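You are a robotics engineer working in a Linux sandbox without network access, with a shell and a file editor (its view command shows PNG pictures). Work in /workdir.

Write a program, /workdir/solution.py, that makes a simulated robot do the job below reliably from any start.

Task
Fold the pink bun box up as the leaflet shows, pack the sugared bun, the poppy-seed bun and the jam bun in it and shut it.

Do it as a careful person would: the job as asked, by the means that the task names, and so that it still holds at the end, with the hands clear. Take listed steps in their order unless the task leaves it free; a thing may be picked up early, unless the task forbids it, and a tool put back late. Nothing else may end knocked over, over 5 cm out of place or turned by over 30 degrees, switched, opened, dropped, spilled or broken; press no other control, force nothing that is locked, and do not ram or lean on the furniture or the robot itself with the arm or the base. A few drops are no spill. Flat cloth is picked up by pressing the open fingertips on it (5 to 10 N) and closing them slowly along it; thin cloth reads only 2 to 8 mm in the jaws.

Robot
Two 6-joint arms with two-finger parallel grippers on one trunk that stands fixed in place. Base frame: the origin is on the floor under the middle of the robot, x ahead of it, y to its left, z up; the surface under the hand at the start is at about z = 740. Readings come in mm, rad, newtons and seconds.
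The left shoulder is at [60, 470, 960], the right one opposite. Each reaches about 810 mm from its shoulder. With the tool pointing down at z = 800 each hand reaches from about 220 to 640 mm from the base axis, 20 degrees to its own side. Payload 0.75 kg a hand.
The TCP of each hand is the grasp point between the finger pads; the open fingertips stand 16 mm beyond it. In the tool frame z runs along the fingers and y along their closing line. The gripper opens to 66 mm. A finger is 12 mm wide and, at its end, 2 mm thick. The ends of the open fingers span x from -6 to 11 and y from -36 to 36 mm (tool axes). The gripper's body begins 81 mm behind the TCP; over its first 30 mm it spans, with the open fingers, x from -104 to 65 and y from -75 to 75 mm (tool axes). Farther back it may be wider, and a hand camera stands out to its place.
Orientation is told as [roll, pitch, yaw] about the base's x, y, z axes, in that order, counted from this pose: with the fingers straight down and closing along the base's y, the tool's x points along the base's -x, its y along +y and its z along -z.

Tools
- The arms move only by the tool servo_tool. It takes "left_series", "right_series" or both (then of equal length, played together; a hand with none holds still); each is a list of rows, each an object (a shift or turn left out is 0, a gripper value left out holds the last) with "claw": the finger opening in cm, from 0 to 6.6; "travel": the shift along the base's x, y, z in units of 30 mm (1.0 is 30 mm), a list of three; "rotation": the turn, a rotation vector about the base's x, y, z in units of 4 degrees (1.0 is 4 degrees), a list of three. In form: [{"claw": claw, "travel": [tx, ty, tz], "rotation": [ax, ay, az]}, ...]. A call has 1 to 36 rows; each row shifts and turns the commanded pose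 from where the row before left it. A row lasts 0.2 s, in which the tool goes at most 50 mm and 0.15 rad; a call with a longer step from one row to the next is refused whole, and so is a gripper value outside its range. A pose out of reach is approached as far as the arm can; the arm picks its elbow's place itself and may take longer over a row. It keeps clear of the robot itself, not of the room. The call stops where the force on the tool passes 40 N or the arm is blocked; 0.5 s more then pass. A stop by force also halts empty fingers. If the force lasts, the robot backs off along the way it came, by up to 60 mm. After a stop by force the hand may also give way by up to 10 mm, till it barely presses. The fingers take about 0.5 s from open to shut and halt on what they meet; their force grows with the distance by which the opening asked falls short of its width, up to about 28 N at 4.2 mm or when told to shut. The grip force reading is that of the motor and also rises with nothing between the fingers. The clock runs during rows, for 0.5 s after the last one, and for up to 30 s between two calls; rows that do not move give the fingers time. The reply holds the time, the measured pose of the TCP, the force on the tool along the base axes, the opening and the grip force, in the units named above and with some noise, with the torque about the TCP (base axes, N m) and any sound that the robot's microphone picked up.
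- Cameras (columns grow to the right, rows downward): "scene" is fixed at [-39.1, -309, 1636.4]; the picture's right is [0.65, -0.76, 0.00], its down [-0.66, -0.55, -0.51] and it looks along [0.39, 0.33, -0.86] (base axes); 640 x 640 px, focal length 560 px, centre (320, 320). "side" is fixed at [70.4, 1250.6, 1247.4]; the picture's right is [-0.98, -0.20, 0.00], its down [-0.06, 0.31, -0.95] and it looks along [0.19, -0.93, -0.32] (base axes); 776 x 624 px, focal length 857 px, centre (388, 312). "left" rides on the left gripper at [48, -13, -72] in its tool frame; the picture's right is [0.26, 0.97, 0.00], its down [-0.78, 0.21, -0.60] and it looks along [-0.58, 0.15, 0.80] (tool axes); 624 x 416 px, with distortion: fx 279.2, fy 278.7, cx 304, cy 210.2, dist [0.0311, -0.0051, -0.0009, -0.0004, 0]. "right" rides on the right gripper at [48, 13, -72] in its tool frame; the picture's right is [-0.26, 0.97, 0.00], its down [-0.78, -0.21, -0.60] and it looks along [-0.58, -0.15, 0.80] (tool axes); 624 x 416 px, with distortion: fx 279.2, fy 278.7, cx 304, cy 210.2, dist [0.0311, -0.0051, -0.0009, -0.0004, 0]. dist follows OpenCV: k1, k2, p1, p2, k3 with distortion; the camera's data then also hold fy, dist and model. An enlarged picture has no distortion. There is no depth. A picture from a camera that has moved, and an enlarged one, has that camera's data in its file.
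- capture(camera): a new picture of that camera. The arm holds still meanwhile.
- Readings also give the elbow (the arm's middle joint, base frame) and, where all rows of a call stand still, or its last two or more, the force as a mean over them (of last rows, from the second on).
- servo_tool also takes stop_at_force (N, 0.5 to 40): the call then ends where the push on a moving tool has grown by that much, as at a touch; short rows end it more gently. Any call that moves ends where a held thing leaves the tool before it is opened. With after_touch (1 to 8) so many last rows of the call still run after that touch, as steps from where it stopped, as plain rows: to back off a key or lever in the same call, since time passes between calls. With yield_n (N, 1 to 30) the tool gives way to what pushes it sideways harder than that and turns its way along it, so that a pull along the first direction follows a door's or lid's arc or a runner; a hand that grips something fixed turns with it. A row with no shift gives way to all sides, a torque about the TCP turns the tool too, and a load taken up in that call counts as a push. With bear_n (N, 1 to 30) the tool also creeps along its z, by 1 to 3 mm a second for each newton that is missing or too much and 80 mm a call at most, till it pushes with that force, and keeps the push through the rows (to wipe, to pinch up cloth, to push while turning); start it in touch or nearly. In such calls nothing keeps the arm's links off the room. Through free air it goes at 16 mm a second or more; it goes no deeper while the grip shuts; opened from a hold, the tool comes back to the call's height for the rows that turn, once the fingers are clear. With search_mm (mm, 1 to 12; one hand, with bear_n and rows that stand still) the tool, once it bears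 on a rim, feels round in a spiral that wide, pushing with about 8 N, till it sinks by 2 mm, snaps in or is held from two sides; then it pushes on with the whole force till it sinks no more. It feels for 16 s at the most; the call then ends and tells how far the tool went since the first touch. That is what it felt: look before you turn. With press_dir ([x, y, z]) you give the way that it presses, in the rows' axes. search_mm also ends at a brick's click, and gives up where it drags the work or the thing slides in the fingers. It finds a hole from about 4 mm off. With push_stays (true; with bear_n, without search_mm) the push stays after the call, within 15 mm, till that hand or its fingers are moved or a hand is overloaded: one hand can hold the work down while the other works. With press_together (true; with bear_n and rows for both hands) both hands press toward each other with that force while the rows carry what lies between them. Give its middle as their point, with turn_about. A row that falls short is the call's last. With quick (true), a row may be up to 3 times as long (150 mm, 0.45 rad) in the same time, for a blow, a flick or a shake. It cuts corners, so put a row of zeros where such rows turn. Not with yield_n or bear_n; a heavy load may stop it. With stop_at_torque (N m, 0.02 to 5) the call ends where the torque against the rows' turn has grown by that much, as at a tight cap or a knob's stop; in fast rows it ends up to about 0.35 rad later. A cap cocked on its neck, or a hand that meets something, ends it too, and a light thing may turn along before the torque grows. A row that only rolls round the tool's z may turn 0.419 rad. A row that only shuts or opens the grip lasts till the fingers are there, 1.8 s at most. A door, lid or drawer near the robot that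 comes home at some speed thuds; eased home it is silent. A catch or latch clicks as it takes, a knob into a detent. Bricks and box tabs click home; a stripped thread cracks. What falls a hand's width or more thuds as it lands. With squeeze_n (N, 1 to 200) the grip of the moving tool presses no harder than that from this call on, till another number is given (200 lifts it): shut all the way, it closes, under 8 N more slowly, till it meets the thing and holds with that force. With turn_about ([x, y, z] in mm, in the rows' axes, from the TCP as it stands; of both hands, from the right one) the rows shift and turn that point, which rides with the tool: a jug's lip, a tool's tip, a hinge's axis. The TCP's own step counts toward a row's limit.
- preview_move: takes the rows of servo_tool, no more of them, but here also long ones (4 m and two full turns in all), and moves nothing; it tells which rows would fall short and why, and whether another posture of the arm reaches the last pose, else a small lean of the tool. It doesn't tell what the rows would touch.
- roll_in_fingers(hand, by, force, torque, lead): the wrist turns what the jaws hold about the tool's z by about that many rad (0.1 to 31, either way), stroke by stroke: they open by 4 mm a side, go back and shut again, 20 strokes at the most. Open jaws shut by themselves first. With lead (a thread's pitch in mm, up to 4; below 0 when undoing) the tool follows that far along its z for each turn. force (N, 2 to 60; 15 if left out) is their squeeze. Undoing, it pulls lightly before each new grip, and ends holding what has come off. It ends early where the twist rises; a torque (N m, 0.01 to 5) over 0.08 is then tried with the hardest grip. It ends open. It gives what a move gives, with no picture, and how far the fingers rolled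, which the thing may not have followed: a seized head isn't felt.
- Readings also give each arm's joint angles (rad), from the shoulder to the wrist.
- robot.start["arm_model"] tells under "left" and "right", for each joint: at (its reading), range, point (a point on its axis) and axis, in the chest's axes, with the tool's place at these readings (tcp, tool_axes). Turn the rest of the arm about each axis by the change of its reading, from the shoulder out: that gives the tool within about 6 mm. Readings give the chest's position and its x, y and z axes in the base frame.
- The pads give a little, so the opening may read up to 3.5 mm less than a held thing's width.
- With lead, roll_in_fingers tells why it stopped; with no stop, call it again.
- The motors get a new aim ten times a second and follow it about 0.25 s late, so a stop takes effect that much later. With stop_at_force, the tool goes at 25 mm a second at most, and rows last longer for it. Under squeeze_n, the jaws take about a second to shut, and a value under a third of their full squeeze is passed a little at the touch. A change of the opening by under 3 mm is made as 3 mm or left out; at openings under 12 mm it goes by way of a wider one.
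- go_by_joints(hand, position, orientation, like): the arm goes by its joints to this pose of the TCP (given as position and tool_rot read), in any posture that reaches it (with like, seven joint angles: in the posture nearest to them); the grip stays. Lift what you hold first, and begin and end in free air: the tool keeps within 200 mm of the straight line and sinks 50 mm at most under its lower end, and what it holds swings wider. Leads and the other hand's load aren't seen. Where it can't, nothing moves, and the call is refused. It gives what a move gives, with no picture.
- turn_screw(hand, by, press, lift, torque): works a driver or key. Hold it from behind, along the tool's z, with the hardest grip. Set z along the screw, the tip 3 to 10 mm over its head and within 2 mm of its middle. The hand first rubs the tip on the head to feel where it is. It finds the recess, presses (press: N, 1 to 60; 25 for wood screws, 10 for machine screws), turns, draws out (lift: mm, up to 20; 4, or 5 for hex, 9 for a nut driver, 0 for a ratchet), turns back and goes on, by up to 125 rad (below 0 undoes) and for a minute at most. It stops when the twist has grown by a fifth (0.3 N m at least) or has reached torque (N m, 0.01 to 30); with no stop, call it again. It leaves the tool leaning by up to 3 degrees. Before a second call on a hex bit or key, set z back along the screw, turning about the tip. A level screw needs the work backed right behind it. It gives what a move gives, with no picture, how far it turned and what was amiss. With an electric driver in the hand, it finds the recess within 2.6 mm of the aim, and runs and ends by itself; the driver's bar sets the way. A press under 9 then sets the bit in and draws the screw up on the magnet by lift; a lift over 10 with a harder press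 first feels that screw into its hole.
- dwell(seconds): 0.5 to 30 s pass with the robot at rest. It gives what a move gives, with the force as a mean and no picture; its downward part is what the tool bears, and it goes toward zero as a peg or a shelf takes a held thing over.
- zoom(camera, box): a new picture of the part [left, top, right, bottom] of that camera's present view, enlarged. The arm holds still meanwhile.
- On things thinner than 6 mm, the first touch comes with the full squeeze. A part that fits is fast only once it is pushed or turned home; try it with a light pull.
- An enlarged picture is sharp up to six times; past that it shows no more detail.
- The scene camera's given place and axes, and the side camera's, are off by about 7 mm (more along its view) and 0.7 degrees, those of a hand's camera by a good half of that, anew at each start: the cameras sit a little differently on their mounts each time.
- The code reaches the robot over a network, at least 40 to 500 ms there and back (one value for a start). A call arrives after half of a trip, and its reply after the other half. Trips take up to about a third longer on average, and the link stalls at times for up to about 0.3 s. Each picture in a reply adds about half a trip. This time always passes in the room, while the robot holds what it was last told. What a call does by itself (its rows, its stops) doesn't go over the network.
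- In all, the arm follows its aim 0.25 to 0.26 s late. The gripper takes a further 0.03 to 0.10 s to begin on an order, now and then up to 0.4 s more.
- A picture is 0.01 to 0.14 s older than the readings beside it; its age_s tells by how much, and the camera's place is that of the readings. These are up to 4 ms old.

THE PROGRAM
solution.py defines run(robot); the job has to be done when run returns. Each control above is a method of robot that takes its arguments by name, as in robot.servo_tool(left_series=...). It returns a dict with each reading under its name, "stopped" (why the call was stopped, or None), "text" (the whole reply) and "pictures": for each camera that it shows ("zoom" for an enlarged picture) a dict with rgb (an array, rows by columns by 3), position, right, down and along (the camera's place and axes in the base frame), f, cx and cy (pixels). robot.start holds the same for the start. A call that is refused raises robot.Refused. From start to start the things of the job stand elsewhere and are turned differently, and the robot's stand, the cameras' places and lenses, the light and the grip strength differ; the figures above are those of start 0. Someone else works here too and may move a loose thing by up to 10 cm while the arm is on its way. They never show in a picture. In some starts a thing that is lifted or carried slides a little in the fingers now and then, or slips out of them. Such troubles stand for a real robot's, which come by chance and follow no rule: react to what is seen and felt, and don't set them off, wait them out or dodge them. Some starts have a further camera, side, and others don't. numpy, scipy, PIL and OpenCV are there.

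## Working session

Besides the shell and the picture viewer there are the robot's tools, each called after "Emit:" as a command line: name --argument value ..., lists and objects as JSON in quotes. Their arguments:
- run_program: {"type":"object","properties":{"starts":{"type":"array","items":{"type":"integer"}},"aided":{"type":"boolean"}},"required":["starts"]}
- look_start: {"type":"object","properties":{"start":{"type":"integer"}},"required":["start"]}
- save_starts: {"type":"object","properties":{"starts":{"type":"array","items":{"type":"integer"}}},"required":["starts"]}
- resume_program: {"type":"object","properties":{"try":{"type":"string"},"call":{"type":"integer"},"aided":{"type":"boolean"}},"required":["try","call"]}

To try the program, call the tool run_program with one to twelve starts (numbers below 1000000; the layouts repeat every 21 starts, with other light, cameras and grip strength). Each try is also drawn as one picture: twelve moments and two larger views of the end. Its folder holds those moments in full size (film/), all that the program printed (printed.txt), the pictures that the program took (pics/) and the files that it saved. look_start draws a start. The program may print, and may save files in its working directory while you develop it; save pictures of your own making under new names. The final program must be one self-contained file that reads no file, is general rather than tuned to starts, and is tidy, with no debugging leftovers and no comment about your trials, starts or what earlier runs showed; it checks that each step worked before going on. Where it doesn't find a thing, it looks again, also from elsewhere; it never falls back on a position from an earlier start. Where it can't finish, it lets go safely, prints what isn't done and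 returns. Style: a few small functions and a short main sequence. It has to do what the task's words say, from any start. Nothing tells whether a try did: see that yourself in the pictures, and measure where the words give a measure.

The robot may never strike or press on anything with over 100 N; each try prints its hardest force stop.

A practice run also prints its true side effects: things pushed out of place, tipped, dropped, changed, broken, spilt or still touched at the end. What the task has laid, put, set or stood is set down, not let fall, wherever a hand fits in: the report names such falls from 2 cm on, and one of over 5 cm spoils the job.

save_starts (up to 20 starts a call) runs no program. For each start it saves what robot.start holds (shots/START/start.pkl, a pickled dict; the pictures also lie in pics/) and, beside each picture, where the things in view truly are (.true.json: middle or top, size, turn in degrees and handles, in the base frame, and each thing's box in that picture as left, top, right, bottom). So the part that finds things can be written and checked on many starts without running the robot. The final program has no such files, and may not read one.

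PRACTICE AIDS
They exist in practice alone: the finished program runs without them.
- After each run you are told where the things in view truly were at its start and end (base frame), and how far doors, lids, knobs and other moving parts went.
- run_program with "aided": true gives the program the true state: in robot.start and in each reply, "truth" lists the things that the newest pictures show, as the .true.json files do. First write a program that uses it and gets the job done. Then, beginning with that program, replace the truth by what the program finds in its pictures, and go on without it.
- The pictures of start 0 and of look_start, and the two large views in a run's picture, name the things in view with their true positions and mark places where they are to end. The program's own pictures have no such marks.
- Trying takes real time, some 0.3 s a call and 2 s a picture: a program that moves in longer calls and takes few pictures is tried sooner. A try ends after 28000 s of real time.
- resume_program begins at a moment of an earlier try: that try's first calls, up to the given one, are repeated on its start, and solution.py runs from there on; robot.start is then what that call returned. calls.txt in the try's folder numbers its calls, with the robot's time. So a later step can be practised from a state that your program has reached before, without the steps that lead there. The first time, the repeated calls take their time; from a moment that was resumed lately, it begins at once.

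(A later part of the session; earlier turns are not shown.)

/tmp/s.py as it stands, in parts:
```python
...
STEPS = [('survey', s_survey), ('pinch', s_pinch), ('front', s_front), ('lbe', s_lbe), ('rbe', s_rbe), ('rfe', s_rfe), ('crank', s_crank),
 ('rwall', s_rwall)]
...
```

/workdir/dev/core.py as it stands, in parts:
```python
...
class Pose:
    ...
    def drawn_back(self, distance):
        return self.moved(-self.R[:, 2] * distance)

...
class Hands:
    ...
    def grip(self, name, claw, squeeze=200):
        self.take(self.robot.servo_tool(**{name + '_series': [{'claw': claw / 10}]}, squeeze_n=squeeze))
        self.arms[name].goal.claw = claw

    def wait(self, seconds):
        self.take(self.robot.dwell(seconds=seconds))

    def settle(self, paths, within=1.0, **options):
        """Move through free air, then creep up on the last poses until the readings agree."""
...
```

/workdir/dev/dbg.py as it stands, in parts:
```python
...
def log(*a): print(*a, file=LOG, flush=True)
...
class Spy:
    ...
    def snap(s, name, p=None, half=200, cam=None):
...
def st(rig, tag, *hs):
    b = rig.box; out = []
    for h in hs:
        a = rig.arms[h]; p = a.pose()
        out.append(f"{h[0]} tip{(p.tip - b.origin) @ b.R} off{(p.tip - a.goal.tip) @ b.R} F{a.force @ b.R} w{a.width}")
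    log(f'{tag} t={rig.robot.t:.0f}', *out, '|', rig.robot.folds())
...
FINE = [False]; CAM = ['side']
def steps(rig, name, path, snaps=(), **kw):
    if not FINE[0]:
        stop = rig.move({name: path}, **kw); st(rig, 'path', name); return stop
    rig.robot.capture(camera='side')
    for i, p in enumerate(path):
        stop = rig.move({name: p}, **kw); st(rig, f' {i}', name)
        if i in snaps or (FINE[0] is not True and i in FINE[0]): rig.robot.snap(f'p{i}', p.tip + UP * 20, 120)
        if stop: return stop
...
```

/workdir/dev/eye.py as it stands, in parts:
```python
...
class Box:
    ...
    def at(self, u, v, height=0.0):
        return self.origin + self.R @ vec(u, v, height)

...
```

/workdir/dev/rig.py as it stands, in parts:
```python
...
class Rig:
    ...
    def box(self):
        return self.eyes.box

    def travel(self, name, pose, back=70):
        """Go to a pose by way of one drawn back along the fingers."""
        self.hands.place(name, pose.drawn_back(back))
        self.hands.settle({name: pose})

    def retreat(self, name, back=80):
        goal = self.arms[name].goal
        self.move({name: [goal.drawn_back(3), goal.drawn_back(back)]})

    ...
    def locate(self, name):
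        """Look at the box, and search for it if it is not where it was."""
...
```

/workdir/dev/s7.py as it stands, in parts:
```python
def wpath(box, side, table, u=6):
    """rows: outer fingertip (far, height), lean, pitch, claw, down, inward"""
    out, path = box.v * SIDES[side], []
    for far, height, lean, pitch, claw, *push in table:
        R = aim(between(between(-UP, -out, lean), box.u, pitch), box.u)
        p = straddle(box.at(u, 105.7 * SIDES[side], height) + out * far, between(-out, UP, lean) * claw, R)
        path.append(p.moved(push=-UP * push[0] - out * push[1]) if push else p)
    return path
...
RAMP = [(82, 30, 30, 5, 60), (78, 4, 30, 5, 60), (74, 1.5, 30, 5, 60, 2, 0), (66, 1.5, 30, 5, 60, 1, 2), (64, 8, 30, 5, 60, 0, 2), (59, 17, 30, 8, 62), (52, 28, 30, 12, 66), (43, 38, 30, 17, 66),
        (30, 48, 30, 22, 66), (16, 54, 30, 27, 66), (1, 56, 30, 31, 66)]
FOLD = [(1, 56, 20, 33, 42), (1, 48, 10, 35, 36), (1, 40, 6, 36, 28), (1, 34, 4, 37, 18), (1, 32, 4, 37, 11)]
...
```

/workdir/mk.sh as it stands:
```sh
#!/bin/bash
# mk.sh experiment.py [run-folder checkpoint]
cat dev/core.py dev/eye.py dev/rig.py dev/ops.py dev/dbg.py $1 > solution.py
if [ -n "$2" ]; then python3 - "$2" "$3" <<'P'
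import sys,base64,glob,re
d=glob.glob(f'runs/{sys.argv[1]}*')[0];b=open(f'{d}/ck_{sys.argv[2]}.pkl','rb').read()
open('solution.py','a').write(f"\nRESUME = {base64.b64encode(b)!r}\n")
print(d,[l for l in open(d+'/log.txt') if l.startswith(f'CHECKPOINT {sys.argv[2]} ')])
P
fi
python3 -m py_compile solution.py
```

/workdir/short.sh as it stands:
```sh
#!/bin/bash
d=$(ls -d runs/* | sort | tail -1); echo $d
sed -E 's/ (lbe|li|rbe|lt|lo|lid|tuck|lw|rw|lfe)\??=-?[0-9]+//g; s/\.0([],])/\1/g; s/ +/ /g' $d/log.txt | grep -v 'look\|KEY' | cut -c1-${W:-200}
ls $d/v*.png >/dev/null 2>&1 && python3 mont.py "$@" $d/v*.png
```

```bash
cd /workdir; cat dev/rig.py dev/ops.py
```

```text
# ---------------------------------------------------------------- moving about the box

OTHER = {'left': 'right', 'right': 'left'}


class Rig:
    """The hands and the eyes, with the moves that all steps share."""

    def __init__(self, robot):
        self.robot, self.hands = robot, Hands(robot)
        self.arms, self.move, self.eyes = self.hands.arms, self.hands.move, Eyes(self.hands)

    @property
    def box(self):
        return self.eyes.box

    def travel(self, name, pose, back=70):
        """Go to a pose by way of one drawn back along the fingers."""
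        self.hands.place(name, pose.drawn_back(back))
        self.hands.settle({name: pose})

    def retreat(self, name, back=80):
        goal = self.arms[name].goal
        self.move({name: [goal.drawn_back(3), goal.drawn_back(back)]})

    def park(self, name):
        self.hands.place(name, Pose(vec(270, 400 * SIDES[name], 1020), DOWNWARD))

    def first_in_reach(self, name, paths):
        """The first of the paths that the arm can follow."""
        for index, path in enumerate(paths):
            if self.arms[name].reaches([path[0].drawn_back(70)] + path):
                return index
        raise Trouble(f'the {name} hand cannot reach its work')

    def look(self, name):
        picture = self.eyes.shoot(name)
        found = self.eyes.track(picture)
        dbg_look(self, picture, found)
        return found

    def locate(self, name):
        """Look at the box, and search for it if it is not where it was."""
        if self.look(name):
            return
        pictures = [self.eyes.shoot(name), self.eyes.shoot('scene')]
        self.eyes.search(pictures, 112, 40)
        if not self.eyes.track(pictures[0]):
            raise Trouble('the box is not to be seen')

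    def pressing(self, name, box, u, v):
        """The pose in which a hand presses on the flat card, leaning to its own side."""
        inward = -SIDES[name] * box.v
        return Pose(box.at(u, v, CARD + 2.7), aim(between(-UP, inward, 33), inward), 14)

    def hold(self, name, u=22, v=84, push=18):
        pose = self.pressing(name, self.box, u, v * SIDES[name])
        self.travel(name, pose.moved(UP * 6))
        self.move({name: pose.moved(push=-UP * push)}, step=3)

    def drag(self, place, push=7):
        """Slide the box to a place with a hand on either end."""
        start, spots = self.box, {}
        for name, s in SIDES.items():
            options = [(30, v * s) for v in (84, 135, 200, 0)]
            paths = [[self.pressing(name, box, *spot) for box in (start, Box(place, start.angles))] for spot in options]
            spots[name] = options[self.first_in_reach(name, paths)]
            self.travel(name, self.pressing(name, start, *spots[name]).moved(UP * 6))

        def poses(where, height, force):
            return {name: self.pressing(name, Box(where, start.angles), *spot).moved(UP * height, push=-UP * force)
                    for name, spot in spots.items()}

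        def line():
            left, right = (arm.pose().tip for arm in self.arms.values())
            return (left + right) / 2, np.degrees(np.arctan2(*(left - right)[1::-1]))

        self.move(poses(start.place, 0, push), step=3)
        (middle, heading), reached, target = line(), start.place, vec(*place)
        for _ in range(3):
            way = [poses(reached + (target - reached) * k / 6, 0, push) for k in range(1, 7)]
            self.move({name: [step[name] for step in way] for name in spots}, step=8, turn=2)
            now, turn = line()[0], line()[1] - heading
            reached = np.r_[(now + about(UP, turn) @ (start.origin - middle))[:2], start.place[2] + turn]
            log('drag', reached, self.robot.folds())
            if (np.abs(place - reached) < (5, 5, 2)).all():
                break
            target = target + (place - reached)
        self.move(poses(reached, 8, 0))
        self.move({name: pose.drawn_back(90) for name, pose in poses(reached, 8, 0).items()})
        self.eyes.forget(PLACE, vec(6, 6, 3), reached)
        for name in SIDES:
            self.locate(name)


def survey(rig):
    """Find the blank, and look at it from several sides with each hand to learn where the hands truly are."""
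    eyes = rig.eyes
    pictures = [Picture(rig.robot.start['pictures'][name], name, rig.arms.get(name)) for name in ('left', 'right', 'scene')]
    for picture in pictures[:2]:
        eyes.find_fingers(picture, 66)
    eyes.x[PLACE] = 380, 150, 0
    eyes.search(pictures, 256, 64)
    for picture in pictures:
        eyes.track(picture)
    rig.park('right')
    for name, arm in rig.arms.items():
        for u, v, height, swing, lean in ((-90, 0, 170, -25, 10), (-40, 90, 110, -60, 0), (-60, -60, 90, 3, 25),
                                          (-110, 20, 60, -25, 0), (60, 40, 130, -35, -15)):
            spot = rig.box.at(u, v * arm.side, height)
            out = unit((spot - arm.shoulder) * [1, 1, 0])
            views = [[Pose(spot - out * back, about(np.cross(out, UP), lean + min(back / 4, 20))
                           @ about(UP, swing * arm.side) @ DOWNWARD, 66)] for back in range(0, 400, 20)]
            rig.move({name: views[rig.first_in_reach(name, views)]}, step=45, turn=8)
            rig.look(name)
        rig.park(name)


# ---------------------------------------------------------------- folding

def pinch_path(box, edge, out, bulk, tilt, top):
    """One pad finds a flat flap's edge while the other fingertip presses on the card; then the hand rocks back."""
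    out, bulk = box.R @ out, box.R @ bulk

    def tilted(angle):
        return between(out, UP, angle) * 33, aim(between(-UP, out, angle), bulk)

    def finding(angle, gap, height=0, down=0, inward=0):
        half, R = tilted(angle)
        return Pose(box.at(*edge, height) + out * gap - half, R, 66, -UP * down - out * inward)

    def rocking(angle):
        half, R = tilted(angle)
        return Pose(box.at(*edge, CARD) - out * 67 + half, R, 52, -UP * 22)

    return ([finding(-4, 4, 12), finding(-4, 4, 5), finding(-4, 3, 0, 3), finding(-4, -1, 0, 3, 2),
             finding(tilt, -1, 0, 3, 1), finding(tilt, -1, 0, 22)],
            [rocking(angle) for angle in np.arange(tilt + 0.5, 3, 0.5)], [rocking(angle) for angle in np.linspace(6, top, 5)])


def pinch_up(rig, name, crease, edge, bulk, top):
    """Raise a flap's edge off the table."""
    out, arm = PANELS[crease][2], rig.arms[name]
    rig.travel(name, pinch_path(rig.box, edge, out, bulk, 0, top)[0][0])
    for tilt in (-1.2, -0.6, -1.8, -1.2):
        rig.locate(name)
        find, lift, rock = pinch_path(rig.box, edge, out, bulk, tilt, top)
        rig.hands.settle({name: find[1]})
        rig.move({name: find[2:]}, step=2)
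        rig.hands.grip(name, 52, 6); st(rig, 'squeezed', name)
        rig.move({name: lift})
        held = arm.width > 56
        if held:
            rig.move({name: rock}, turn=4, squeeze_n=12); st(rig, 'rocked', name)
            rig.hands.wait(2)
        rig.hands.grip(name, 66)
        rig.move({name: [arm.goal.moved(UP * 8 + rig.box.R @ out * 8), find[0].moved(UP * 40)]})
        rig.eyes.expect(crease, held * (top * 0.55 - 4), 6)
        rig.eyes.loosen(4, 2)
        rig.locate(name); st(rig, 'free', name)
        if rig.box.angles[crease] > 4:
            return
        rig.move({name: find[0]})
    raise Trouble(f'the {crease} does not come up')


def sweep_path(box, crease, edge, bulk, end, leans, pitch):
    """One pad takes a flap's raised edge along and lays the flap over."""
    _, at, out, _ = PANELS[crease]
    length, start = (vec(*edge, 0) - at) @ out, box.angles[crease]
    hinge, out, bulk = box.at(*(edge - out[:2] * length), CARD / 2), box.R @ out, box.R @ bulk
    below = min((length * sind(start) - 0.5) / sind(84 - leans[0]), 0.3 * length)

    def pad(angle, gap=0, press=0, height=0):
        lean = np.interp(angle, (50, 178), leans)
        R = aim(between(between(-UP, -out, lean), bulk, pitch), bulk)
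        outer, along = R[:, 1] * np.sign(R[:, 1] @ out), between(out, UP, angle)
        depth = np.interp(angle, (50 - leans[0], 80 - leans[0], 178), (below, 0.3 * length, 0.42 * length))
        point = hinge + along * length - between(out, UP, max(angle, 84 - lean)) * depth + out * gap
        point[2] = max(point[2], TABLE + 4.9 * abs(R[2, 0]) + 2.3 * abs(outer[2]) + CARD * 2 * angle / 180) + height
        claw = np.interp(angle, (90, 140), (66, 36))
        return Pose(point - outer * claw / 2, R, claw, -along * press)

    return [pad(start, 7, 0, 10), pad(start, 6)] + [pad(a, 0, np.interp(a, (40, 70), (3, 0))) for a in np.linspace(start, end, 14)]


def sweep_over(rig, name, crease, edge, bulk, end=178, hold=1):
    options = (((2, 2), 0), ((2, 30), 0), ((14, 30), 0), ((14, 30), 20), ((20, 45), 22), ((28, 48), 30))
    if crease != 'front':
        options = options[2:]
    choice = options[rig.first_in_reach(name, [sweep_path(rig.box, crease, edge, bulk, end, *option) for option in options])]
    rig.travel(name, sweep_path(rig.box, crease, edge, bulk, end, *choice)[0])
    rig.locate(name)
    path = sweep_path(rig.box, crease, edge, bulk, end, *choice); log(choice)
    rig.hands.settle({name: path[1]})
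    steps(rig, name, path[2:], step=8)
    rig.hands.wait(hold)
    rig.move({name: [pose.moved(UP * 3) for pose in path[:6:-1]] + [path[6].moved(UP * 50)]}, step=15)
    rig.eyes.expect(crease, 90, 8)
    rig.eyes.loosen(2, 1)
    rig.look(name); st(rig, 'done', name)


def straddle(leading, trailing, R):
    """The pose with one pad at a point, and the other so far from it along the closing line (a vector)."""
    return Pose(leading + trailing / 2, R, np.linalg.norm(trailing))


def roll_path(hinge, out, inward, fingers, bulk, radius):
    """One finger sweeps a standing flap round its crease while the other backs the panel that bears it."""
    R = aim(fingers, bulk)
    path = []
    for angle in (-55, -20, 10, 40, 70, 100, 125, 145, 160, 168):
        point = between(out, inward, angle) * radius
        behind = np.interp(angle, (100, 160, 176), (14, 4, 1))
        path.append(straddle(hinge + point, -inward * max(point @ inward + behind, 2), R))
    return path


def clamp_pose(box, name):
    inward = -SIDES[name] * box.v
    wall = between(-box.u, UP, box.angles['front'])
    return Pose(box.on('front', -53.5 - 36, 58 * SIDES[name]), aim(between(-wall, inward, 33), inward), 30)


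def clamp_front(rig, name):
    """Take the standing front wall between the fingers and press it on the table."""
    rig.travel(name, clamp_pose(rig.box, name).drawn_back(45))
    rig.locate(name)
    pose = clamp_pose(rig.box, name)
    rig.hands.settle({name: pose})
    rig.hands.grip(name, 0)
    rig.move({name: pose.moved(claw=0, push=-UP * 10)}); st(rig, 'clamped', name)


def roll_ear(rig, side):
    def paths():
        box = rig.box
        out, inward = box.v * SIDES[side], box.turns[NAMES.index('front')][:, 2]
        hinge = box.on('front', -53.5 - 28, 103.5 * SIDES[side])
        return [roll_path(hinge, out, inward, between(-between(-box.u, UP, box.angles['front']), -out, lean), -out, 29)
                for lean in (28, 38)]

    choice = rig.first_in_reach(side, paths())
    rig.travel(side, paths()[choice][0].drawn_back(45))
    rig.locate(side)
    path = paths()[choice]; log(choice)
    rig.hands.settle({side: path[0]})
    steps(rig, side, path[1:], step=10)
    rig.move({side: [path[-1].moved(rig.box.u * 20, 66), path[-1].moved(rig.box.u * 20 + UP * 60, 66)]})
    rig.eyes.expect(f'{side} front ear', 92, 8)
    rig.eyes.loosen(2, 1)
    rig.look(side); st(rig, 'done', side)


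def crank_path(box, end=87):
    """The jaws hold the left back ear and carry it round the back wall's crease, pressing the box on the table."""
    def pose(angle, press):
        point = box.folded({'back': angle, 'left back ear': 90}).on('left back ear', 53.5 + 9, 103.5 + 40)
        R = aim(between(-UP, box.u, np.interp(angle, (0, 56, 75), (-32, 24, 26))), -box.u)
        return Pose(point, R, 0, -UP * press - box.u * np.interp(angle, (0, 8, 30), (0, 4, 0)))

    return [pose(angle, np.interp(angle, (0, 8, 30, 60, 82, 91), (12, 22, 12, 9, 9, 9))) for angle in np.linspace(0, end, 12)]


def raise_back(rig):
    rig.travel('left', crank_path(rig.box)[0].moved(UP * 45, 50), 15)
    rig.locate('left')
    path = crank_path(rig.box)
    rig.hands.settle({'left': [path[0].moved(UP * 30, 36), path[0].moved(claw=30)]})
    rig.hands.grip('left', 0); st(rig, 'gripped', 'left')
    steps(rig, 'left', path, step=4)
    rig.eyes.expect('left back ear', 90, 3)
    rig.eyes.expect('back', 90, 3)
    rig.eyes.loosen(3, 2)


# How a side wall is rolled: the leading fingertip (outward from the crease, height), lean, pitch and opening.
WALL_ROLL = [(136, 16, 25, 0, 2), (135, 4, 25, 0, 2), (124, 4, 25, 0, 2), (120, 16, 25, 0, 2), (114, 30, 25, 3, 2), (98, 50, 25, 6, 2),
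             (82, 56, 25, 8, 2), (72, 12, 25, 10, 12), (62, 26, 25, 14, 12), (50, 38, 25, 18, 12), (35, 48, 25, 23, 12), (18, 54, 25, 28, 12),
             (3, 58, 28, 31, 12), (-6, 77, 32, 32, 18), (-18, 76, 32, 33, 24), (-20, 66, 28, 34, 25), (-19, 56, 22, 35, 22),
             (-16, 46, 15, 36, 18), (-13, 34, 8, 37, 14), (-11, 24, 4, 38, 12)]


def wall_path(box, side):
    out, path = box.v * SIDES[side], []
    for far, height, lean, pitch, claw in WALL_ROLL:
        R = aim(between(between(-UP, -out, lean), box.u, pitch), box.u)
        path.append(straddle(box.at(8, 105.7 * SIDES[side], height) + out * far, between(out, -UP, lean) * claw, R))
    return path


def roll_wall(rig, side):
    rig.travel(side, wall_path(rig.box, side)[0].moved(UP * 60, 66), 30)
    rig.locate(side)
    path = wall_path(rig.box, side)
    rig.hands.settle({side: [path[0].moved(UP * 30), path[1]]})
    steps(rig, side, path[2:], step=8, turn=4)
    rig.hands.grip(side, 0); st(rig, 'shut', side)
```

```bash
cd /workdir; cat dev/dbg.py dev/s5.py dev/s7.py
```

```text
# ---------------------------------------------------------------- dev only
import pickle, time
from PIL import Image
np.set_printoptions(precision=1, suppress=True, linewidth=220)
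LOG = open('log.txt', 'w')
def log(*a): print(*a, file=LOG, flush=True)
QUIET = ('.png', 'stops so far', 'stopped in row', 'taken', 'joints allow', 'of its own')
SHORT = {'front wall': 'front', 'back wall': 'back', 'tuck flap': 'tuck'}
class Spy:
    """Wraps the robot, keeps the truth."""
    def __init__(s, robot):
        s._r = robot; s.start = robot.start; s.Refused = robot.Refused; s.truth = {}; s.n = 0; s.calls = 0; s.t = 0; s.fresh = []; s.note(robot.start)
    def note(s, r):
        s.t = r.get('time', s.t)
        if 'truth' in r: s.fresh = []
        for t in r.get('truth', []):
            k = t['name'].replace('pink bun box', '').strip() or 'box'
            k = SHORT.get(k, k).replace('outer wall', 'outer').replace('wall top', 'top').replace('inner wall', 'inner').replace('lid wing', 'wing')
            s.truth[k] = t; s.fresh.append(k)
        for l in r.get('text', '').split('\n'):
            if l.strip() and not l.startswith(('left_', 'right_', 'time', 'chest', 'truth', '[', '{')) and not any(w in l for w in QUIET) or any(w in l.lower() for w in ('click', 'sound', 'hear')): log('  TEXT', s.t, l[:300])
        for k in r:
            if not k.startswith(('left', 'right', 'chest', 'time', 'text', 'truth', 'pictures', 'stopped', 'arm_model', 'taken')) and 'times' not in k: log('  KEY', k, str(r[k])[:100])
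        if r.get('stopped'): log('  STOP', s.t, str(r['stopped'])[:150])
        if 'left_position' in r: s.last = r
        return r
    def __getattr__(s, k):
        def f(**kw):
            s.calls += 1
            return s.note(getattr(s._r, k)(**kw))
        return f
    def folds(s):
        b = s.truth.get('box')
        if not b: return ''
        ab = lambda k: ''.join(w[0] for w in k.split()) if ' ' in k else k
        return f"{b['centre']} {b['yaw'] + 90:.0f} t{b['tilt']} " + ' '.join(f"{ab(k)}{'' if k in s.fresh else '?'}={s.truth[k]['now']:.0f}" for k in CREASES if k in s.truth and abs(s.truth[k]['now']) > 0.6)
    def save(s, name, rgb):
        s.n += 1; Image.fromarray(rgb).save(f'v{s.n:02d}_{name}.png')
    def snap(s, name, p=None, half=200, cam=None):
        cam = cam or CAM[0]
        c = s.start['pictures'].get(cam) if 'pictures' in s.start else None
        if c is None:
            if not hasattr(s, '_' + cam) or callable(getattr(s, '_' + cam)): s.__dict__['_' + cam] = s.capture(camera=cam)['pictures'][cam]
            c = s.__dict__['_' + cam]
        d = np.array(p) - c['position']; z = d @ c['along']; k = half * c['f'] / z; Hh, W = c['rgb'].shape[:2]
        u, v = c['cx'] + c['f'] * (d @ c['right']) / z, c['cy'] + c['f'] * (d @ c['down']) / z
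        b = [int(max(0, u - k)), int(max(0, v - k * .75)), int(min(W, u + k)), int(min(Hh, v + k * .75))]
        s.save(name, s.zoom(camera=cam, box=b)['pictures']['zoom']['rgb'])
def overlay(E, pic):
    im = pic.rgb.copy(); box = E.box; view = E.view(pic)
    for i, (_, _, _, o) in enumerate(PANELS.values()):
        P = box.points(np.full(len(o), i), np.c_[o, np.zeros(len(o))])
        if ((P - view[0]) @ view[1][:, 2]).min() > 20: cv2.polylines(im, [np.round(pic.project(P, view) * 8).astype(np.int32)], True, (0, 255, 255), 1, cv2.LINE_AA, 3)
    return im
def st(rig, tag, *hs):
    b = rig.box; out = []
    for h in hs:
        a = rig.arms[h]; p = a.pose()
        out.append(f"{h[0]} tip{(p.tip - b.origin) @ b.R} off{(p.tip - a.goal.tip) @ b.R} F{a.force @ b.R} w{a.width}")
    log(f'{tag} t={rig.robot.t:.0f}', *out, '|', rig.robot.folds())
SAVE_LOOKS = [False]
def ab(k): return ''.join(w[0] for w in k.split()) if ' ' in k else k
def dbg_look(rig, pic, found):
    if not found or SAVE_LOOKS[0]:
        b = rig.box
        log('   look', pic.camera, found, rig.eyes.good, '/', rig.eyes.shown, b.place, ' '.join(f'{ab(k)}={a:.0f}' for k, a in b.angles.items() if abs(a) > 1.5))
        if not found or SAVE_LOOKS[0] > 1: rig.robot.save('look', overlay(rig.eyes, pic))
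FINE = [False]; CAM = ['side']
def steps(rig, name, path, snaps=(), **kw):
    if not FINE[0]:
        stop = rig.move({name: path}, **kw); st(rig, 'path', name); return stop
    rig.robot.capture(camera='side')
    for i, p in enumerate(path):
        stop = rig.move({name: p}, **kw); st(rig, f' {i}', name)
        if i in snaps or (FINE[0] is not True and i in FINE[0]): rig.robot.snap(f'p{i}', p.tip + UP * 20, 120)
        if stop: return stop
def cheat(rig):
    for c in ('scene', 'side'): rig.robot.capture(camera=c)
    T = rig.robot.truth
    for k in CREASES:
        if k in T and abs(T[k]['now'] - rig.box.angles[k]) > 4: rig.eyes.expect(k, T[k]['now'], 1.5)
    b = T['box']; p = vec(*b['centre'][:2], b['yaw'] + 90)
    if np.abs(p - rig.box.place).max() > 4: log('CHEAT place', p, rig.box.place); rig.eyes.forget(PLACE, vec(2, 2, 1), p)
    log('TRUE', rig.robot.folds())
def checkpoint(rig, name):
    cheat(rig)
    rig.hands.take(rig.robot.dwell(seconds=0.5))
    state = dict(name=name, calls=rig.robot.calls, eyes={k: v for k, v in vars(rig.eyes).items() if k not in ('hands', 'robot')}, truth=rig.robot.truth,
                 rig={k: v for k, v in vars(rig).items() if k not in ('hands', 'robot', 'arms', 'move', 'eyes')},
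                 arms={n: {**vars(a), 'goal': vars(a.goal)} for n, a in rig.arms.items()})
    pickle.dump(state, open(f'ck_{name}.pkl', 'wb')); log('CHECKPOINT', name, rig.robot.calls)
def stages(robot, steps, until=None):
    import base64, traceback
    robot = Spy(robot); rig = Rig(robot); names = [n for n, _ in steps]; first = 0
    if RESUME:
        state = pickle.loads(base64.b64decode(RESUME)); first = names.index(state['name']) + 1
        vars(rig.eyes).update(state['eyes']); vars(rig).update(state['rig']); robot.calls = state['calls']; robot.truth = state['truth']
        for n, a in rig.arms.items(): vars(a).update(state['arms'][n]); a.goal = Pose(**a.goal)
    try:
        for n, f in steps[first:]:
            log('==', n); f(rig); checkpoint(rig, n)
            if n == until: break
    except Exception:
        log(traceback.format_exc()[-700:])
        try: robot.snap('fail', rig.box.at(0, 0, 70), 260)
        except Exception: pass
    return rig
RESUME = None

X, Y = vec(1, 0, 0), vec(0, 1, 0)
def s_survey(rig):
    survey(rig)
    for _ in range(2):
        if abs(rig.box.place[2]) > 4 or abs(rig.box.place[1] - Y0) > 10: rig.drag(vec(345, Y0, 0)); st(rig, 'dragged', 'left')
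    rig.park('right')
def s_pinch(rig):
    SAVE_LOOKS[0] = 1
    pinch_up(rig, 'left', 'left inner', (0, 231), X, 35)
    pinch_up(rig, 'left', 'left back ear', (79, 151.8), X, 38)
    pinch_up(rig, 'left', 'right back ear', (79, -151.8), X, 38)
    pinch_up(rig, 'left', 'right inner', (0, -231), X, 35)
    pinch_up(rig, 'left', 'front', (-114.7, 22), Y, 28)
def s_front(rig):
    SAVE_LOOKS[0] = 1
    rig.hold('right', 26, 76, 26)
    sweep_over(rig, 'left', 'front', (-114.7, 22), Y, 150, 8)
def s_lbe(rig):
    sweep_over(rig, 'left', 'left back ear', (79, 151.8), X)
def s_rbe(rig):
    SAVE_LOOKS[0] = 1
    rig.retreat('right'); rig.retreat('left', 30)
    rig.hold('left', 26, 76, 26)
    sweep_over(rig, 'right', 'right back ear', (79, -151.8), X)
def s_rfe(rig):
    SAVE_LOOKS[0] = 1
    rig.retreat('right', 60); rig.retreat('left', 90)
    clamp_front(rig, 'left')
    roll_ear(rig, 'right')
def s_crank(rig):
    rig.hands.grip('left', 30); rig.retreat('left'); rig.park('right')
    raise_back(rig)
def s_rwall(rig):
    FINE[0] = (11, 14, 16)
    CAM[0] = 'scene'
    assert rig.robot.truth['back']['now'] > 80
    roll_wall(rig, 'right')
    rig.robot.snap('right', rig.box.at(0, 0, 60), 200)
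Y0 = 190
STEPS = [('survey', s_survey), ('pinch', s_pinch), ('front', s_front), ('lbe', s_lbe), ('rbe', s_rbe), ('rfe', s_rfe), ('crank', s_crank),
 ('rwall', s_rwall)]
def run(robot):
    stages(robot, STEPS)
def wpath(box, side, table, u=6):
    """rows: outer fingertip (far, height), lean, pitch, claw, down, inward"""
    out, path = box.v * SIDES[side], []
    for far, height, lean, pitch, claw, *push in table:
        R = aim(between(between(-UP, -out, lean), box.u, pitch), box.u)
        p = straddle(box.at(u, 105.7 * SIDES[side], height) + out * far, between(-out, UP, lean) * claw, R)
        path.append(p.moved(push=-UP * push[0] - out * push[1]) if push else p)
    return path
SWEEP = [(138, 16, 25, 0, 0), (137, 3, 25, 0, 0), (125, 3, 25, 0, 0), (121, 15, 25, 0, 0), (114, 30, 25, 3, 0), (99, 45, 25, 6, 0),
         (83, 49, 25, 8, 0), (68, 48, 25, 12, 0), (51, 43, 25, 16, 0), (39, 31, 25, 18, 0), (33, 17, 25, 18, 0), (31, 7, 25, 18, 0, 2, 0)]
RAMP = [(82, 30, 30, 5, 60), (78, 4, 30, 5, 60), (74, 1.5, 30, 5, 60, 2, 0), (66, 1.5, 30, 5, 60, 1, 2), (64, 8, 30, 5, 60, 0, 2), (59, 17, 30, 8, 62), (52, 28, 30, 12, 66), (43, 38, 30, 17, 66),
        (30, 48, 30, 22, 66), (16, 54, 30, 27, 66), (1, 56, 30, 31, 66)]
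FOLD = [(1, 56, 20, 33, 42), (1, 48, 10, 35, 36), (1, 40, 6, 36, 28), (1, 34, 4, 37, 18), (1, 32, 4, 37, 11)]
def s_prep(rig):
    CAM[0] = 'scene'; side = 'right'
    rig.hands.grip('left', 30); rig.retreat('left'); rig.hold('left', 8, 76, 26)
    rig.travel(side, wpath(rig.box, side, SWEEP)[0].moved(UP * 60, 66), 30)
    rig.locate(side)
    path = wpath(rig.box, side, SWEEP)
    rig.hands.settle({side: [path[0].moved(UP * 30), path[1]]})
    FINE[0] = (9,)
    steps(rig, side, path[2:], step=8, turn=4)
    rig.hands.wait(5)
    rig.move({side: [p.moved() for p in path[-2:5:-1]] + [path[6].moved(UP * 40, 60)]}, step=12)
    path = wpath(rig.box, side, RAMP)
    rig.hands.settle({side: [path[0].moved(UP * 50)] + path[:2]})
    FINE[0] = (1, 4, 8)
    steps(rig, side, path[2:], step=6, turn=4)
    rig.move({side: [p.moved() for p in path[-2:5:-1]] + [path[6].moved(UP * 70 - rig.box.v * 15)]}, step=12)
    rig.robot.capture(camera='scene'); st(rig, 'back', side)
def s_crank(rig):
    FINE[0] = False
    rig.retreat('left'); rig.park('right')
    raise_back(rig)
    rig.robot.snap('crank', rig.box.at(0, 0, 50), 200)
STEPS[-2:] = [('prep', s_prep), ('crank', s_crank)]
```

```bash
cd /workdir; cat dev/s6.py; cat dev/geo.py; cat dev/off.py; cat mont.py; ls runs | tail -5; ls runs/051*
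```

```text
X, Y = vec(1, 0, 0), vec(0, 1, 0)
def trial(rig, name, crease, edge, bulk, tilt, first):
    o = PANELS[crease][2]; arm = rig.arms[name]
    def tilted(angle):
        out = rig.box.R @ o
        return between(out, UP, angle) * 33, aim(between(-UP, out, angle), rig.box.R @ bulk), out
    def finding(angle, gap, height=0, down=0, inward=0):
        half, R, out = tilted(angle)
        return Pose(rig.box.at(*edge, height) + out * gap - half, R, 66, -UP * down - out * inward)
    def rocking(angle):
        half, R, out = tilted(angle)
        return Pose(rig.box.at(*edge, CARD) - out * 67 + half, R, 52, -UP * 22)
    def tips():
        p = arm.pose(); out = rig.box.R @ o; y = p.R[:, 1] * np.sign(p.R[:, 1] @ out) * arm.width / 2
        tq = np.array(rig.robot.last[name + '_ft_torque']) @ np.cross(out, UP)
        return f"o{(p.tip + y)[2] - TABLE:.2f} i{(p.tip - y)[2] - TABLE:.2f} tq{tq:.2f} w{arm.width}"
    if first: rig.travel(name, finding(-4, 4, 12))
    else: rig.hands.settle({name: finding(-4, 4, 12)})
    rig.eyes.loosen(3, 1); rig.locate(name); L = []
    rig.hands.settle({name: finding(-4.5, 4, 5)})
    rig.move({name: [finding(-4.5, 3, 0, 3), finding(-4.5, -1, 0, 3, 2)]}, step=2); L.append(tips())
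    rig.move({name: [finding(tilt, -1, 0, 3, 1), finding(tilt, -1, 0, 22)]}, step=2); L.append(tips())
    rig.hands.grip(name, 52, 6); L.append(f'w{arm.width}')
    rig.move({name: [rocking(a) for a in np.arange(tilt + .5, 3, .5)]}); L.append(tips())
    rig.move({name: rocking(6)}, squeeze_n=12); rig.robot.capture(camera=name)
    L.append(f"w{arm.width} -> {rig.robot.truth[crease]['now']}{'' if crease in rig.robot.fresh else '?'}")
    log(crease, tilt, ' | '.join(L))
    rig.hands.grip(name, 66)
    rig.move({name: rocking(6).moved(UP * 10, 66)})
def s_t(rig):
    for crease, edge, bulk in (('right back ear', (79, -151.8), X), ('left inner', (0, 231), X), ('front', (-114.7, 22), Y)):
        for k, tilt in enumerate((-3.5, -2.8, -2.1, -1.4, -0.7)):
            trial(rig, 'left', crease, edge, bulk, tilt, k == 0)
        rig.retreat('left', 50)
def run(robot):
    stages(robot, [('survey', 0), ('t', s_t)])
"""Offline clearance tool."""
from scipy.spatial import ConvexHull
def hand_parts(w, side):
    P = {}
    for s, n in ((1, 'f+'), (-1, 'f-')):
        pts = []
        for d, x0, x1, y0, y1 in ((0, -4.9, 4.9, 0, 2.3), (50, -23, 15, 4.9, 24), (66, -34, 24, 6.5, 26.5)):
            pts += [(x, s * (w / 2 + y), -d) for x in (x0, x1) for y in (y0, y1)]
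        P[n] = pts
        P['c' + n[1]] = [(x, s * (w / 2 + y), -d) for x in (-32, 22) for y in (7, 27) for d in (66, 87)]
    B = lambda x, y, d: [(a, b, -c) for a in x for b in y for c in d]
    P['rail'] = B((-32, 22), (-78, 78), (86, 115)); P['cam'] = B((33, 57), (-13 * side - 13, -13 * side + 13), (82, 107))
    P['motor'] = B((-50, 8), (-24, 24), (100, 150)); P['brk'] = B((-80, -45), (-15, 15), (120, 150))
    P['d405'] = [(x, y, -d) for x, d in ((-116, 108), (-80, 128), (-96, 156), (-135, 138)) for y in (-26, 26)]
    P['wrist'] = B((-48, 20), (-32, 32), (150, 240))
    return {k: np.array(v, float) for k, v in P.items()}
def surface(pts, n=5):
    h = ConvexHull(pts); out = []
    for t in pts[h.simplices]:
        out += [(t[0] * i + t[1] * j + t[2] * (n - i - j)) / n for i in range(n + 1) for j in range(n + 1 - i)]
    return np.array(out)
_g = np.mgrid[-290:290:3, -290:290:3].reshape(2, -1).T
_fine = outline_samples(1.5)
CLOUD_PANEL = np.concatenate([np.full(MASKS[i][_g[:, 1] + 300, _g[:, 0] + 300].sum(), i) for i in range(len(PANELS))] + [_fine[0]])
CLOUD = np.vstack([np.c_[_g, _g[:, 0] * 0][MASKS[i][_g[:, 1] + 300, _g[:, 0] + 300]] for i in range(len(PANELS))] + [_fine[1]]).astype(float)
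def short(k): return ''.join(w[0] for w in k.split()) if ' ' in k else k
def gaps(pose, box, side=1, limit=6, other=None, skip=()):
    out = {}; C = (box.points(CLOUD_PANEL, CLOUD) - pose.tip) @ pose.R
    if other is not None: O = (np.vstack([surface(p) for p in hand_parts(other.claw, -side).values()]) @ other.R.T + other.tip - pose.tip) @ pose.R
    for n, pts in hand_parts(pose.claw, side).items():
        eq = ConvexHull(pts).equations; d = (C @ eq[:, :3].T + eq[:, 3]).max(1) - 0.9
        for i in np.unique(CLOUD_PANEL[d < limit]): out[f'{n}/{short(NAMES[i])}'] = d[CLOUD_PANEL == i].min()
        W = pts @ pose.R.T + pose.tip
        if W[:, 2].min() - TABLE < limit: out[n + '/table'] = W[:, 2].min() - TABLE
        S = surface(pts) @ pose.R.T + pose.tip; g = np.maximum(S[:, 0] - 152, S[:, 2] - 882).min()
        if g < limit + 10: out[n + '/STAND'] = g
        if other is not None:
            g = (O @ eq[:, :3].T + eq[:, 3]).max(1).min()
            if g < limit + 20: out[n + '/HAND'] = g
    return {k: round(float(v)) for k, v in out.items() if not any(k.startswith(s) for s in skip)}
def draw(items, out='pics/a.png', views=((200, 25), (270, 5)), size=330, k=0.75):
    cols = []
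    for box, poses in items:
        col = []
        for az, el in views:
            f = -vec(cosd(az) * cosd(el), sind(az) * cosd(el), sind(el)); r = unit(np.cross(f, UP)); dn = np.cross(f, r)
            c = box.at(0, 0, 70) * .5 + poses[0][0].tip * .5 + UP * 20; polys = []
            for i, (_, _, _, o) in enumerate(PANELS.values()): polys.append((box.points(np.full(len(o), i), np.c_[o, o[:, 0] * 0]), (230, 150, 170)))
            for pose, side in poses:
                for pts in hand_parts(pose.claw, side).values():
                    W = pts @ pose.R.T + pose.tip
                    polys += [(W[t], (110, 110, 120)) for t in ConvexHull(pts).simplices]
            im = np.full((size, size, 3), 255, np.uint8); Z = np.full((size, size), 1e9); yy, xx = np.mgrid[:size, :size]
            for P, colr in polys:
                q = np.c_[(P - c) @ r * k + size / 2, (P - c) @ dn * k + size / 2]; z = (P - c) @ f
                m = cv2.fillPoly(np.zeros((size, size), np.uint8), [np.round(q).astype(np.int32)], 1) > 0
                co = np.linalg.lstsq(np.c_[q, np.ones(len(q))], z, rcond=None)[0]; zz = np.clip(co[0] * xx + co[1] * yy + co[2], z.min(), z.max()); m &= zz < Z
                nrm = np.linalg.svd(P - P.mean(0))[2][2]; Z[m] = zz[m]; im[m] = np.array(colr) * (.55 + .45 * abs(nrm @ unit(vec(.3, .5, .8))))
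            col.append(im)
        cols.append(np.vstack(col))
    cv2.imwrite(out, np.hstack(cols)[..., ::-1])
class Fake:
    start = {}
def arms():
    import pickle; st = pickle.load(open('shots/14/start.pkl', 'rb')); return {n: Arm(n, st) for n in SIDES}
def reach(arm, poses):
    q = vec(0, 0, 1.5, 0, 1.5, 0); out = []
    for p in poses:
        try: q = arm.joints_for(p, q); out.append(np.degrees(q).round().astype(int)[2:].tolist())
        except Trouble as e: out.append('far' if 'reach' in str(e) else 'joint')
    return out
for f in ('core','eye','rig','ops','geo'): exec(open(f'/workdir/dev/{f}.py').read())
np.set_printoptions(precision=1, suppress=True, linewidth=220)
A=arms();flat=dict.fromkeys(CREASES,0)
import sys
from PIL import Image, ImageDraw
def mont(files,out='pics/a.png',cols=None,w=None):
    ims=[Image.open(f).convert('RGB') for f in files]
    n=len(ims); cols=cols or (1 if n==1 else 2 if n<=4 else 3 if n<=9 else 4)
    w=w or min(max(m.width for m in ims),1200//cols)
    ims=[m.resize((w,int(m.height*w/m.width)),Image.LANCZOS) for m in ims]
    rows=[ims[i:i+cols] for i in range(0,n,cols)]
    W=Image.new('RGB',(w*cols,sum(max(m.height for m in r) for r in rows)))
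    y=0;k=0
    for r in rows:
        for i,m in enumerate(r):
            ImageDraw.Draw(m).text((4,4),files[k].split('/')[-1],fill=(255,255,0));k+=1
            W.paste(m,(i*w,y))
        y+=max(m.height for m in r)
    W.save(out)
if __name__=='__main__':
    a=sys.argv[1:];kw={}
    while a[0].startswith('-'):
        k=a.pop(0);v=a.pop(0)
        if k=='-c':kw['cols']=int(v)
        if k=='-w':kw['w']=int(v)
        if k=='-o':kw['out']=v
    mont(a,**kw)
047_start10
048_start10
049_start10
050_start10
051_start10
calls.txt
ck_crank.pkl
ck_prep.pkl
film
film.png
log.txt
pics
printed.txt
solution.py
v01_p9.png
v02_p1.png
v03_p4.png
v04_p8.png
v05_crank.png
```

```bash
cd /workdir; ./short.sh; ls start0 start0/pics shots/10 shots/10/pics
```

```text
runs/051_start10
== prep
 0 t=423 r tip[ 7. -233.1 2.2] off[ 1. -2.4 -0.8] F[-1.3 -3.5 2.2] w0.0 | [354, 199, 741] -6 t0 front=84 rfe=88 rt=-1 ri=13
 1 t=425 r tip[ 7. -228.7 12.5] off[ 1. -2. -2.5] F[ 0.9 -2.7 0.8] w0.0 | [354, 199, 741] -6 t0 front=84 rfe=88 rt=1 ri=19
 2 t=427 r tip[ 7.4 -220.7 29.3] off[ 1.4 -1. -0.7] F[ 0.7 -2. -0.6] w0.0 | [354, 199, 741] -6 t0 front=84 rfe=88 rt=7 ri=30
 3 t=428 r tip[ 7.9 -205.9 44.7] off[ 1.9 -1.2 -0.3] F[1.1 1.8 0.1] w0.0 | [354, 199, 741] -6 t0 front=84 rfe=88 rt=13 ri=44
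 4 t=430 r tip[ 7.6 -188.6 50.2] off[1.6 0.1 1.2] F[-0.1 -2.5 0.1] w0.0 | [354, 199, 741] -6 t0 front=84 rfe=88 rt=11 ri=64
 5 t=431 r tip[ 6.9 -175. 46.8] off[ 0.9 -1.3 -1.2] F[-0.4 -0.8 -0.5] w0.0 | [354, 199, 741] -6 t0 front=84 rfe=88 ro=3 rt=10 ri=76
 6 t=433 r tip[ 7.4 -156.5 42.2] off[ 1.4 0.2 -0.8] F[ 0.7 1.3 -0.8] w0.0 | [354, 199, 741] -6 t0 front=84 rfe=88 ro=4 rt=10 ri=102
 7 t=435 r tip[ 7.5 -144.8 31.2] off[ 1.5 -0.1 0.2] F[ 0.7 -0.5 -0.2] w0.0 | [354, 198, 741] -6 t0 front=84 rfe=88 ro=1 rt=10 ri=127
 8 t=436 r tip[ 7.3 -138.4 19.9] off[1.3 0.3 2.9] F[-1.1 -5. 1.1] w0.0 | [354, 198, 741] -6 t0 front=84 rfe=88 rt=9 ri=147
 9 t=438 r tip[ 6.5 -136.6 7.4] off[0.5 0.1 0.4] F[ 0.2 -2.1 2.7] w0.0 | [354, 198, 741] -6 t0 front=84 rfe=88 rt=21 ri=156
 0 t=454 r tip[ 8.4 -154.8 16.2] off[ 2.4 -1.1 -0.3] F[-2.3 -3.4 0.9] w60.0 | [354, 198, 741] -6 t0 front=84 rfe=88 ro=1 rt=9 ri=92
 1 t=456 r tip[ 6.9 -144.8 16.7] off[0.9 0.9 0.2] F[ 1.8 -0.6 2.6] w60.4 | [354, 198, 741] -6 t0 front=84 rfe=88 ro=1 rt=9 ri=92
 2 t=458 r tip[ 5.5 -144. 19.2] off[-0.5 -0.3 -3.8] F[-0.4 -3.5 -0.9] w60.6 | [354, 198, 741] -6 t0 front=84 rfe=88 ro=4 rt=9 ri=92
 3 t=459 r tip[ 8.2 -141. 26.3] off[ 2.2 -3.1 -6.2] F[ 2.1 3.3 -1.7] w60.4 | [354, 198, 741] -6 t0 front=84 rfe=88 ro=13 rt=9 ri=92
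 4 t=461 r tip[ 11.4 -132.3 42. ] off[ 5.4 -3.2 -2.5] F[-0.2 -1.9 -1.4] w63.6 | [354, 198, 741] -6 t0 front=84 rfe=88 ro=29 rt=9 ri=92
 5 t=463 r tip[ 10.3 -120.9 53.8] off[ 4.3 -0.8 -0.7] F[-1.1 -1.2 -0.6] w63.6 | [354, 198, 741] -6 t0 front=84 rfe=88 ro=44 rt=9 ri=92
 6 t=464 r tip[ 10.8 -108.1 62. ] off[ 4.8 -1. -2.5] F[-0.6 -0.8 0.2] w63.6 | [354, 198, 741] -6 t0 front=84 rfe=88 ro=57 rt=9 ri=92
 7 t=466 r tip[ 9.6 -94.9 69.3] off[ 3.6 -1.8 -1.2] F[-0.3 -4.6 -1.8] w63.6 | [354, 198, 741] -6 t0 front=84 rfe=88 ro=73 rt=9 ri=92
 8 t=468 r tip[ 10.1 -79.3 72.3] off[ 4.1 -1.2 -0.2] F[ 1.3 2.1 -1. ] w63.6 | [354, 198, 741] -6 t0 front=84 rfe=92 ro=90 rt=9 ri=92
back t=472 r tip[ 7.8 -144.3 114.4] off[ 1.8 -0.2 -0.1] F[ 0.1 -0.4 -0.3] w63.6 | [355, 198, 741] -6 t0 front=84 rfe=88 ro=35 rt=9 ri=92
TRUE [355, 198, 741] -6 t0 front=84 rfe=88 ro=35 rt=9 ri=92
CHECKPOINT prep 284
== crank
gripped t=492 l tip[ 63.2 102.6 41.4] off[ 0.7 -0.9 0.5] F[-1.6 0.7 0.3] w0.8 | [355, 197, 741] -5 t0 front=84 rfe?=88 ro?=35 rt?=9 ri?=92
path t=498 l tip[ 12.9 103.8 10.5] off[-1.1 0.3 -1.5] F[-0.3 2.7 5.9] w1.0 | [359, 197, 741] -4 t0 front=84 back=85 rfe=88 ro?=35 rt?=9 ri?=92
CHEAT place [359. 197. -4.] [353.9 199.2 -5.4]
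TRUE [359, 197, 741] -4 t0 front=84 back=85 rfe=88 ro?=35 rt?=9 ri?=92
CHECKPOINT crank 301
shots/10:
pics
start.pkl

shots/10/pics:
000_left.json
000_left.png
000_left.true.json
000_right.json
000_right.png
000_right.true.json
000_scene.json
000_scene.png
000_scene.true.json
000_side.json
000_side.png
000_side.true.json

start0:
pics

start0/pics:
000_left.json
000_left.png
000_right.json
000_right.png
000_scene.json
000_scene.png
000_side.json
000_side.png
```

View /workdir/runs/051_start10/v05_crank.png

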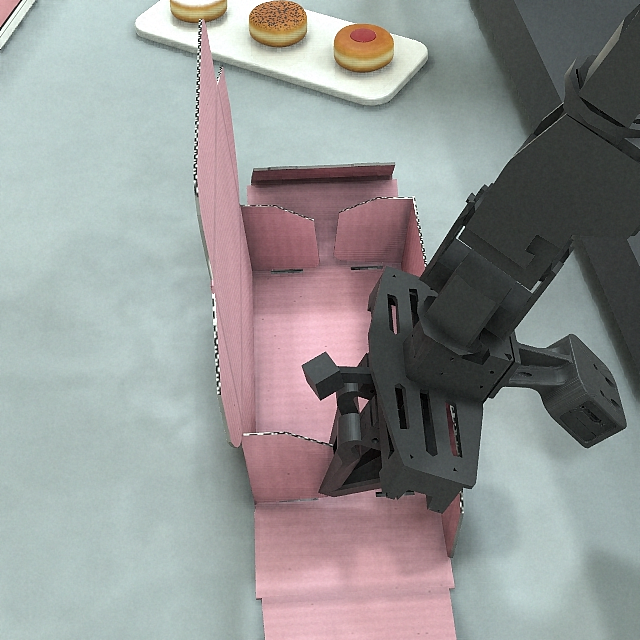

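```bash
cd /workdir; python3 - <<'P'
import json
d=json.load(open('shots/10/pics/000_scene.true.json'))
L=d if isinstance(d,list) else d.get('things',d)
for t in L:
    if any(k in t['name'] for k in ('box',)) and ('right' in t['name'] or t['name']=='pink bun box' or 'lid' in t['name'] or 'tuck' in t['name']): print({k:v for k,v in t.items() if k not in ('box',)})
P
```

```text
{'name': 'pink bun box', 'centre': [320.0, 189.0, 741.0], 'size': [211.0, 107.0, 2.0], 'yaw': -112.0, 'tilt': 0, 'foot_top_z': [740.0, 742.0]}
{'name': 'pink bun box right inner wall', 'centre': [244.0, 1.0, 741.0], 'handles': [[235.0, -20.0, 741.0]], 'moves': 'turns', 'axis': [-0.93, 0.37, 0.0], 'pivot': [255.0, 29.0, 741.0], 'now': 0.0, 'shut_open': [90.0, 0.0]}
{'name': 'pink bun box right outer wall', 'centre': [269.0, 62.0, 741.0], 'moves': 'turns', 'axis': [-0.93, 0.37, 0.0], 'pivot': [281.0, 91.0, 741.0], 'now': -0.0, 'shut_open': [90.0, 0.0]}
{'name': 'pink bun box right front ear', 'centre': [196.0, 102.0, 741.0], 'handles': [[193.0, 84.0, 741.0]], 'moves': 'turns', 'axis': [-0.93, 0.37, 0.0], 'pivot': [203.0, 125.0, 741.0], 'now': -0.0, 'shut_open': [90.0, 0.0]}
{'name': 'pink bun box right wall top', 'centre': [256.0, 31.0, 741.0], 'moves': 'turns', 'axis': [-0.93, 0.37, 0.0], 'pivot': [257.0, 34.0, 741.0], 'now': 0.0, 'shut_open': [90.0, 0.0]}
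{'name': 'pink bun box right back ear', 'centre': [349.0, 40.0, 741.0], 'handles': [[339.0, 25.0, 741.0]], 'moves': 'turns', 'axis': [-0.93, 0.37, 0.0], 'pivot': [360.0, 61.0, 741.0], 'now': 0.0, 'shut_open': [90.0, 0.0]}
{'name': 'pink bun box right lid wing', 'centre': [432.0, 14.0, 741.0], 'handles': [[433.0, -11.0, 741.0]], 'moves': 'turns', 'axis': [-0.93, 0.37, 0.0], 'pivot': [438.0, 36.0, 741.0], 'now': 0.0, 'shut_open': [90.0, 0.0]}
{'name': 'pink bun box lid', 'centre': [476.0, 126.0, 741.0], 'moves': 'turns', 'axis': [-0.37, -0.93, 0.0], 'pivot': [427.0, 146.0, 741.0], 'now': -0.0, 'shut_open': [90.0, 0.0]}
```

```bash
cd /workdir; cat >> dev/s7.py <<'E'
ENTER = [(54, 24, 30, 12, 66), (46, 32, 30, 15, 66)]
def s_fold(rig):
    CAM[0] = 'scene'; side = 'right'
    path = wpath(rig.box, side, ENTER + RAMP[7:] + FOLD)
    rig.travel(side, path[0].drawn_back(75), 20)
    rig.locate(side); log(rig.box.place)
    path = wpath(rig.box, side, ENTER + RAMP[7:] + FOLD)
    rig.hands.settle({side: path[0]}, step=10)
    FINE[0] = (5, 8)
    steps(rig, side, path[1:], step=6, turn=4)
    rig.hands.grip(side, 0); rig.robot.capture(camera='scene'); st(rig, 'shut', side)
    rig.robot.snap('shut', rig.box.at(0, -100, 50), 100)
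def s_out(rig):
    CAM[0] = 'scene'; side = 'right'
    rig.hands.wait(5)
    rig.hands.grip(side, 40); rig.robot.capture(camera='scene'); st(rig, 'open', side)
    rig.retreat(side, 60); rig.robot.capture(camera='scene'); st(rig, 'out', side)
    rig.robot.snap('out', rig.box.at(0, -100, 50), 100)
STEPS += [('fold', s_fold), ('out', s_out)]
E
cat > b.sh <<'E'
#!/bin/bash
cat dev/s5.py dev/s7.py > /tmp/s.py; ./mk.sh /tmp/s.py "$@"
E
chmod +x b.sh; ./b.sh 051 crank
```

```text
runs/051_start10 ['CHECKPOINT crank 301\n']
```

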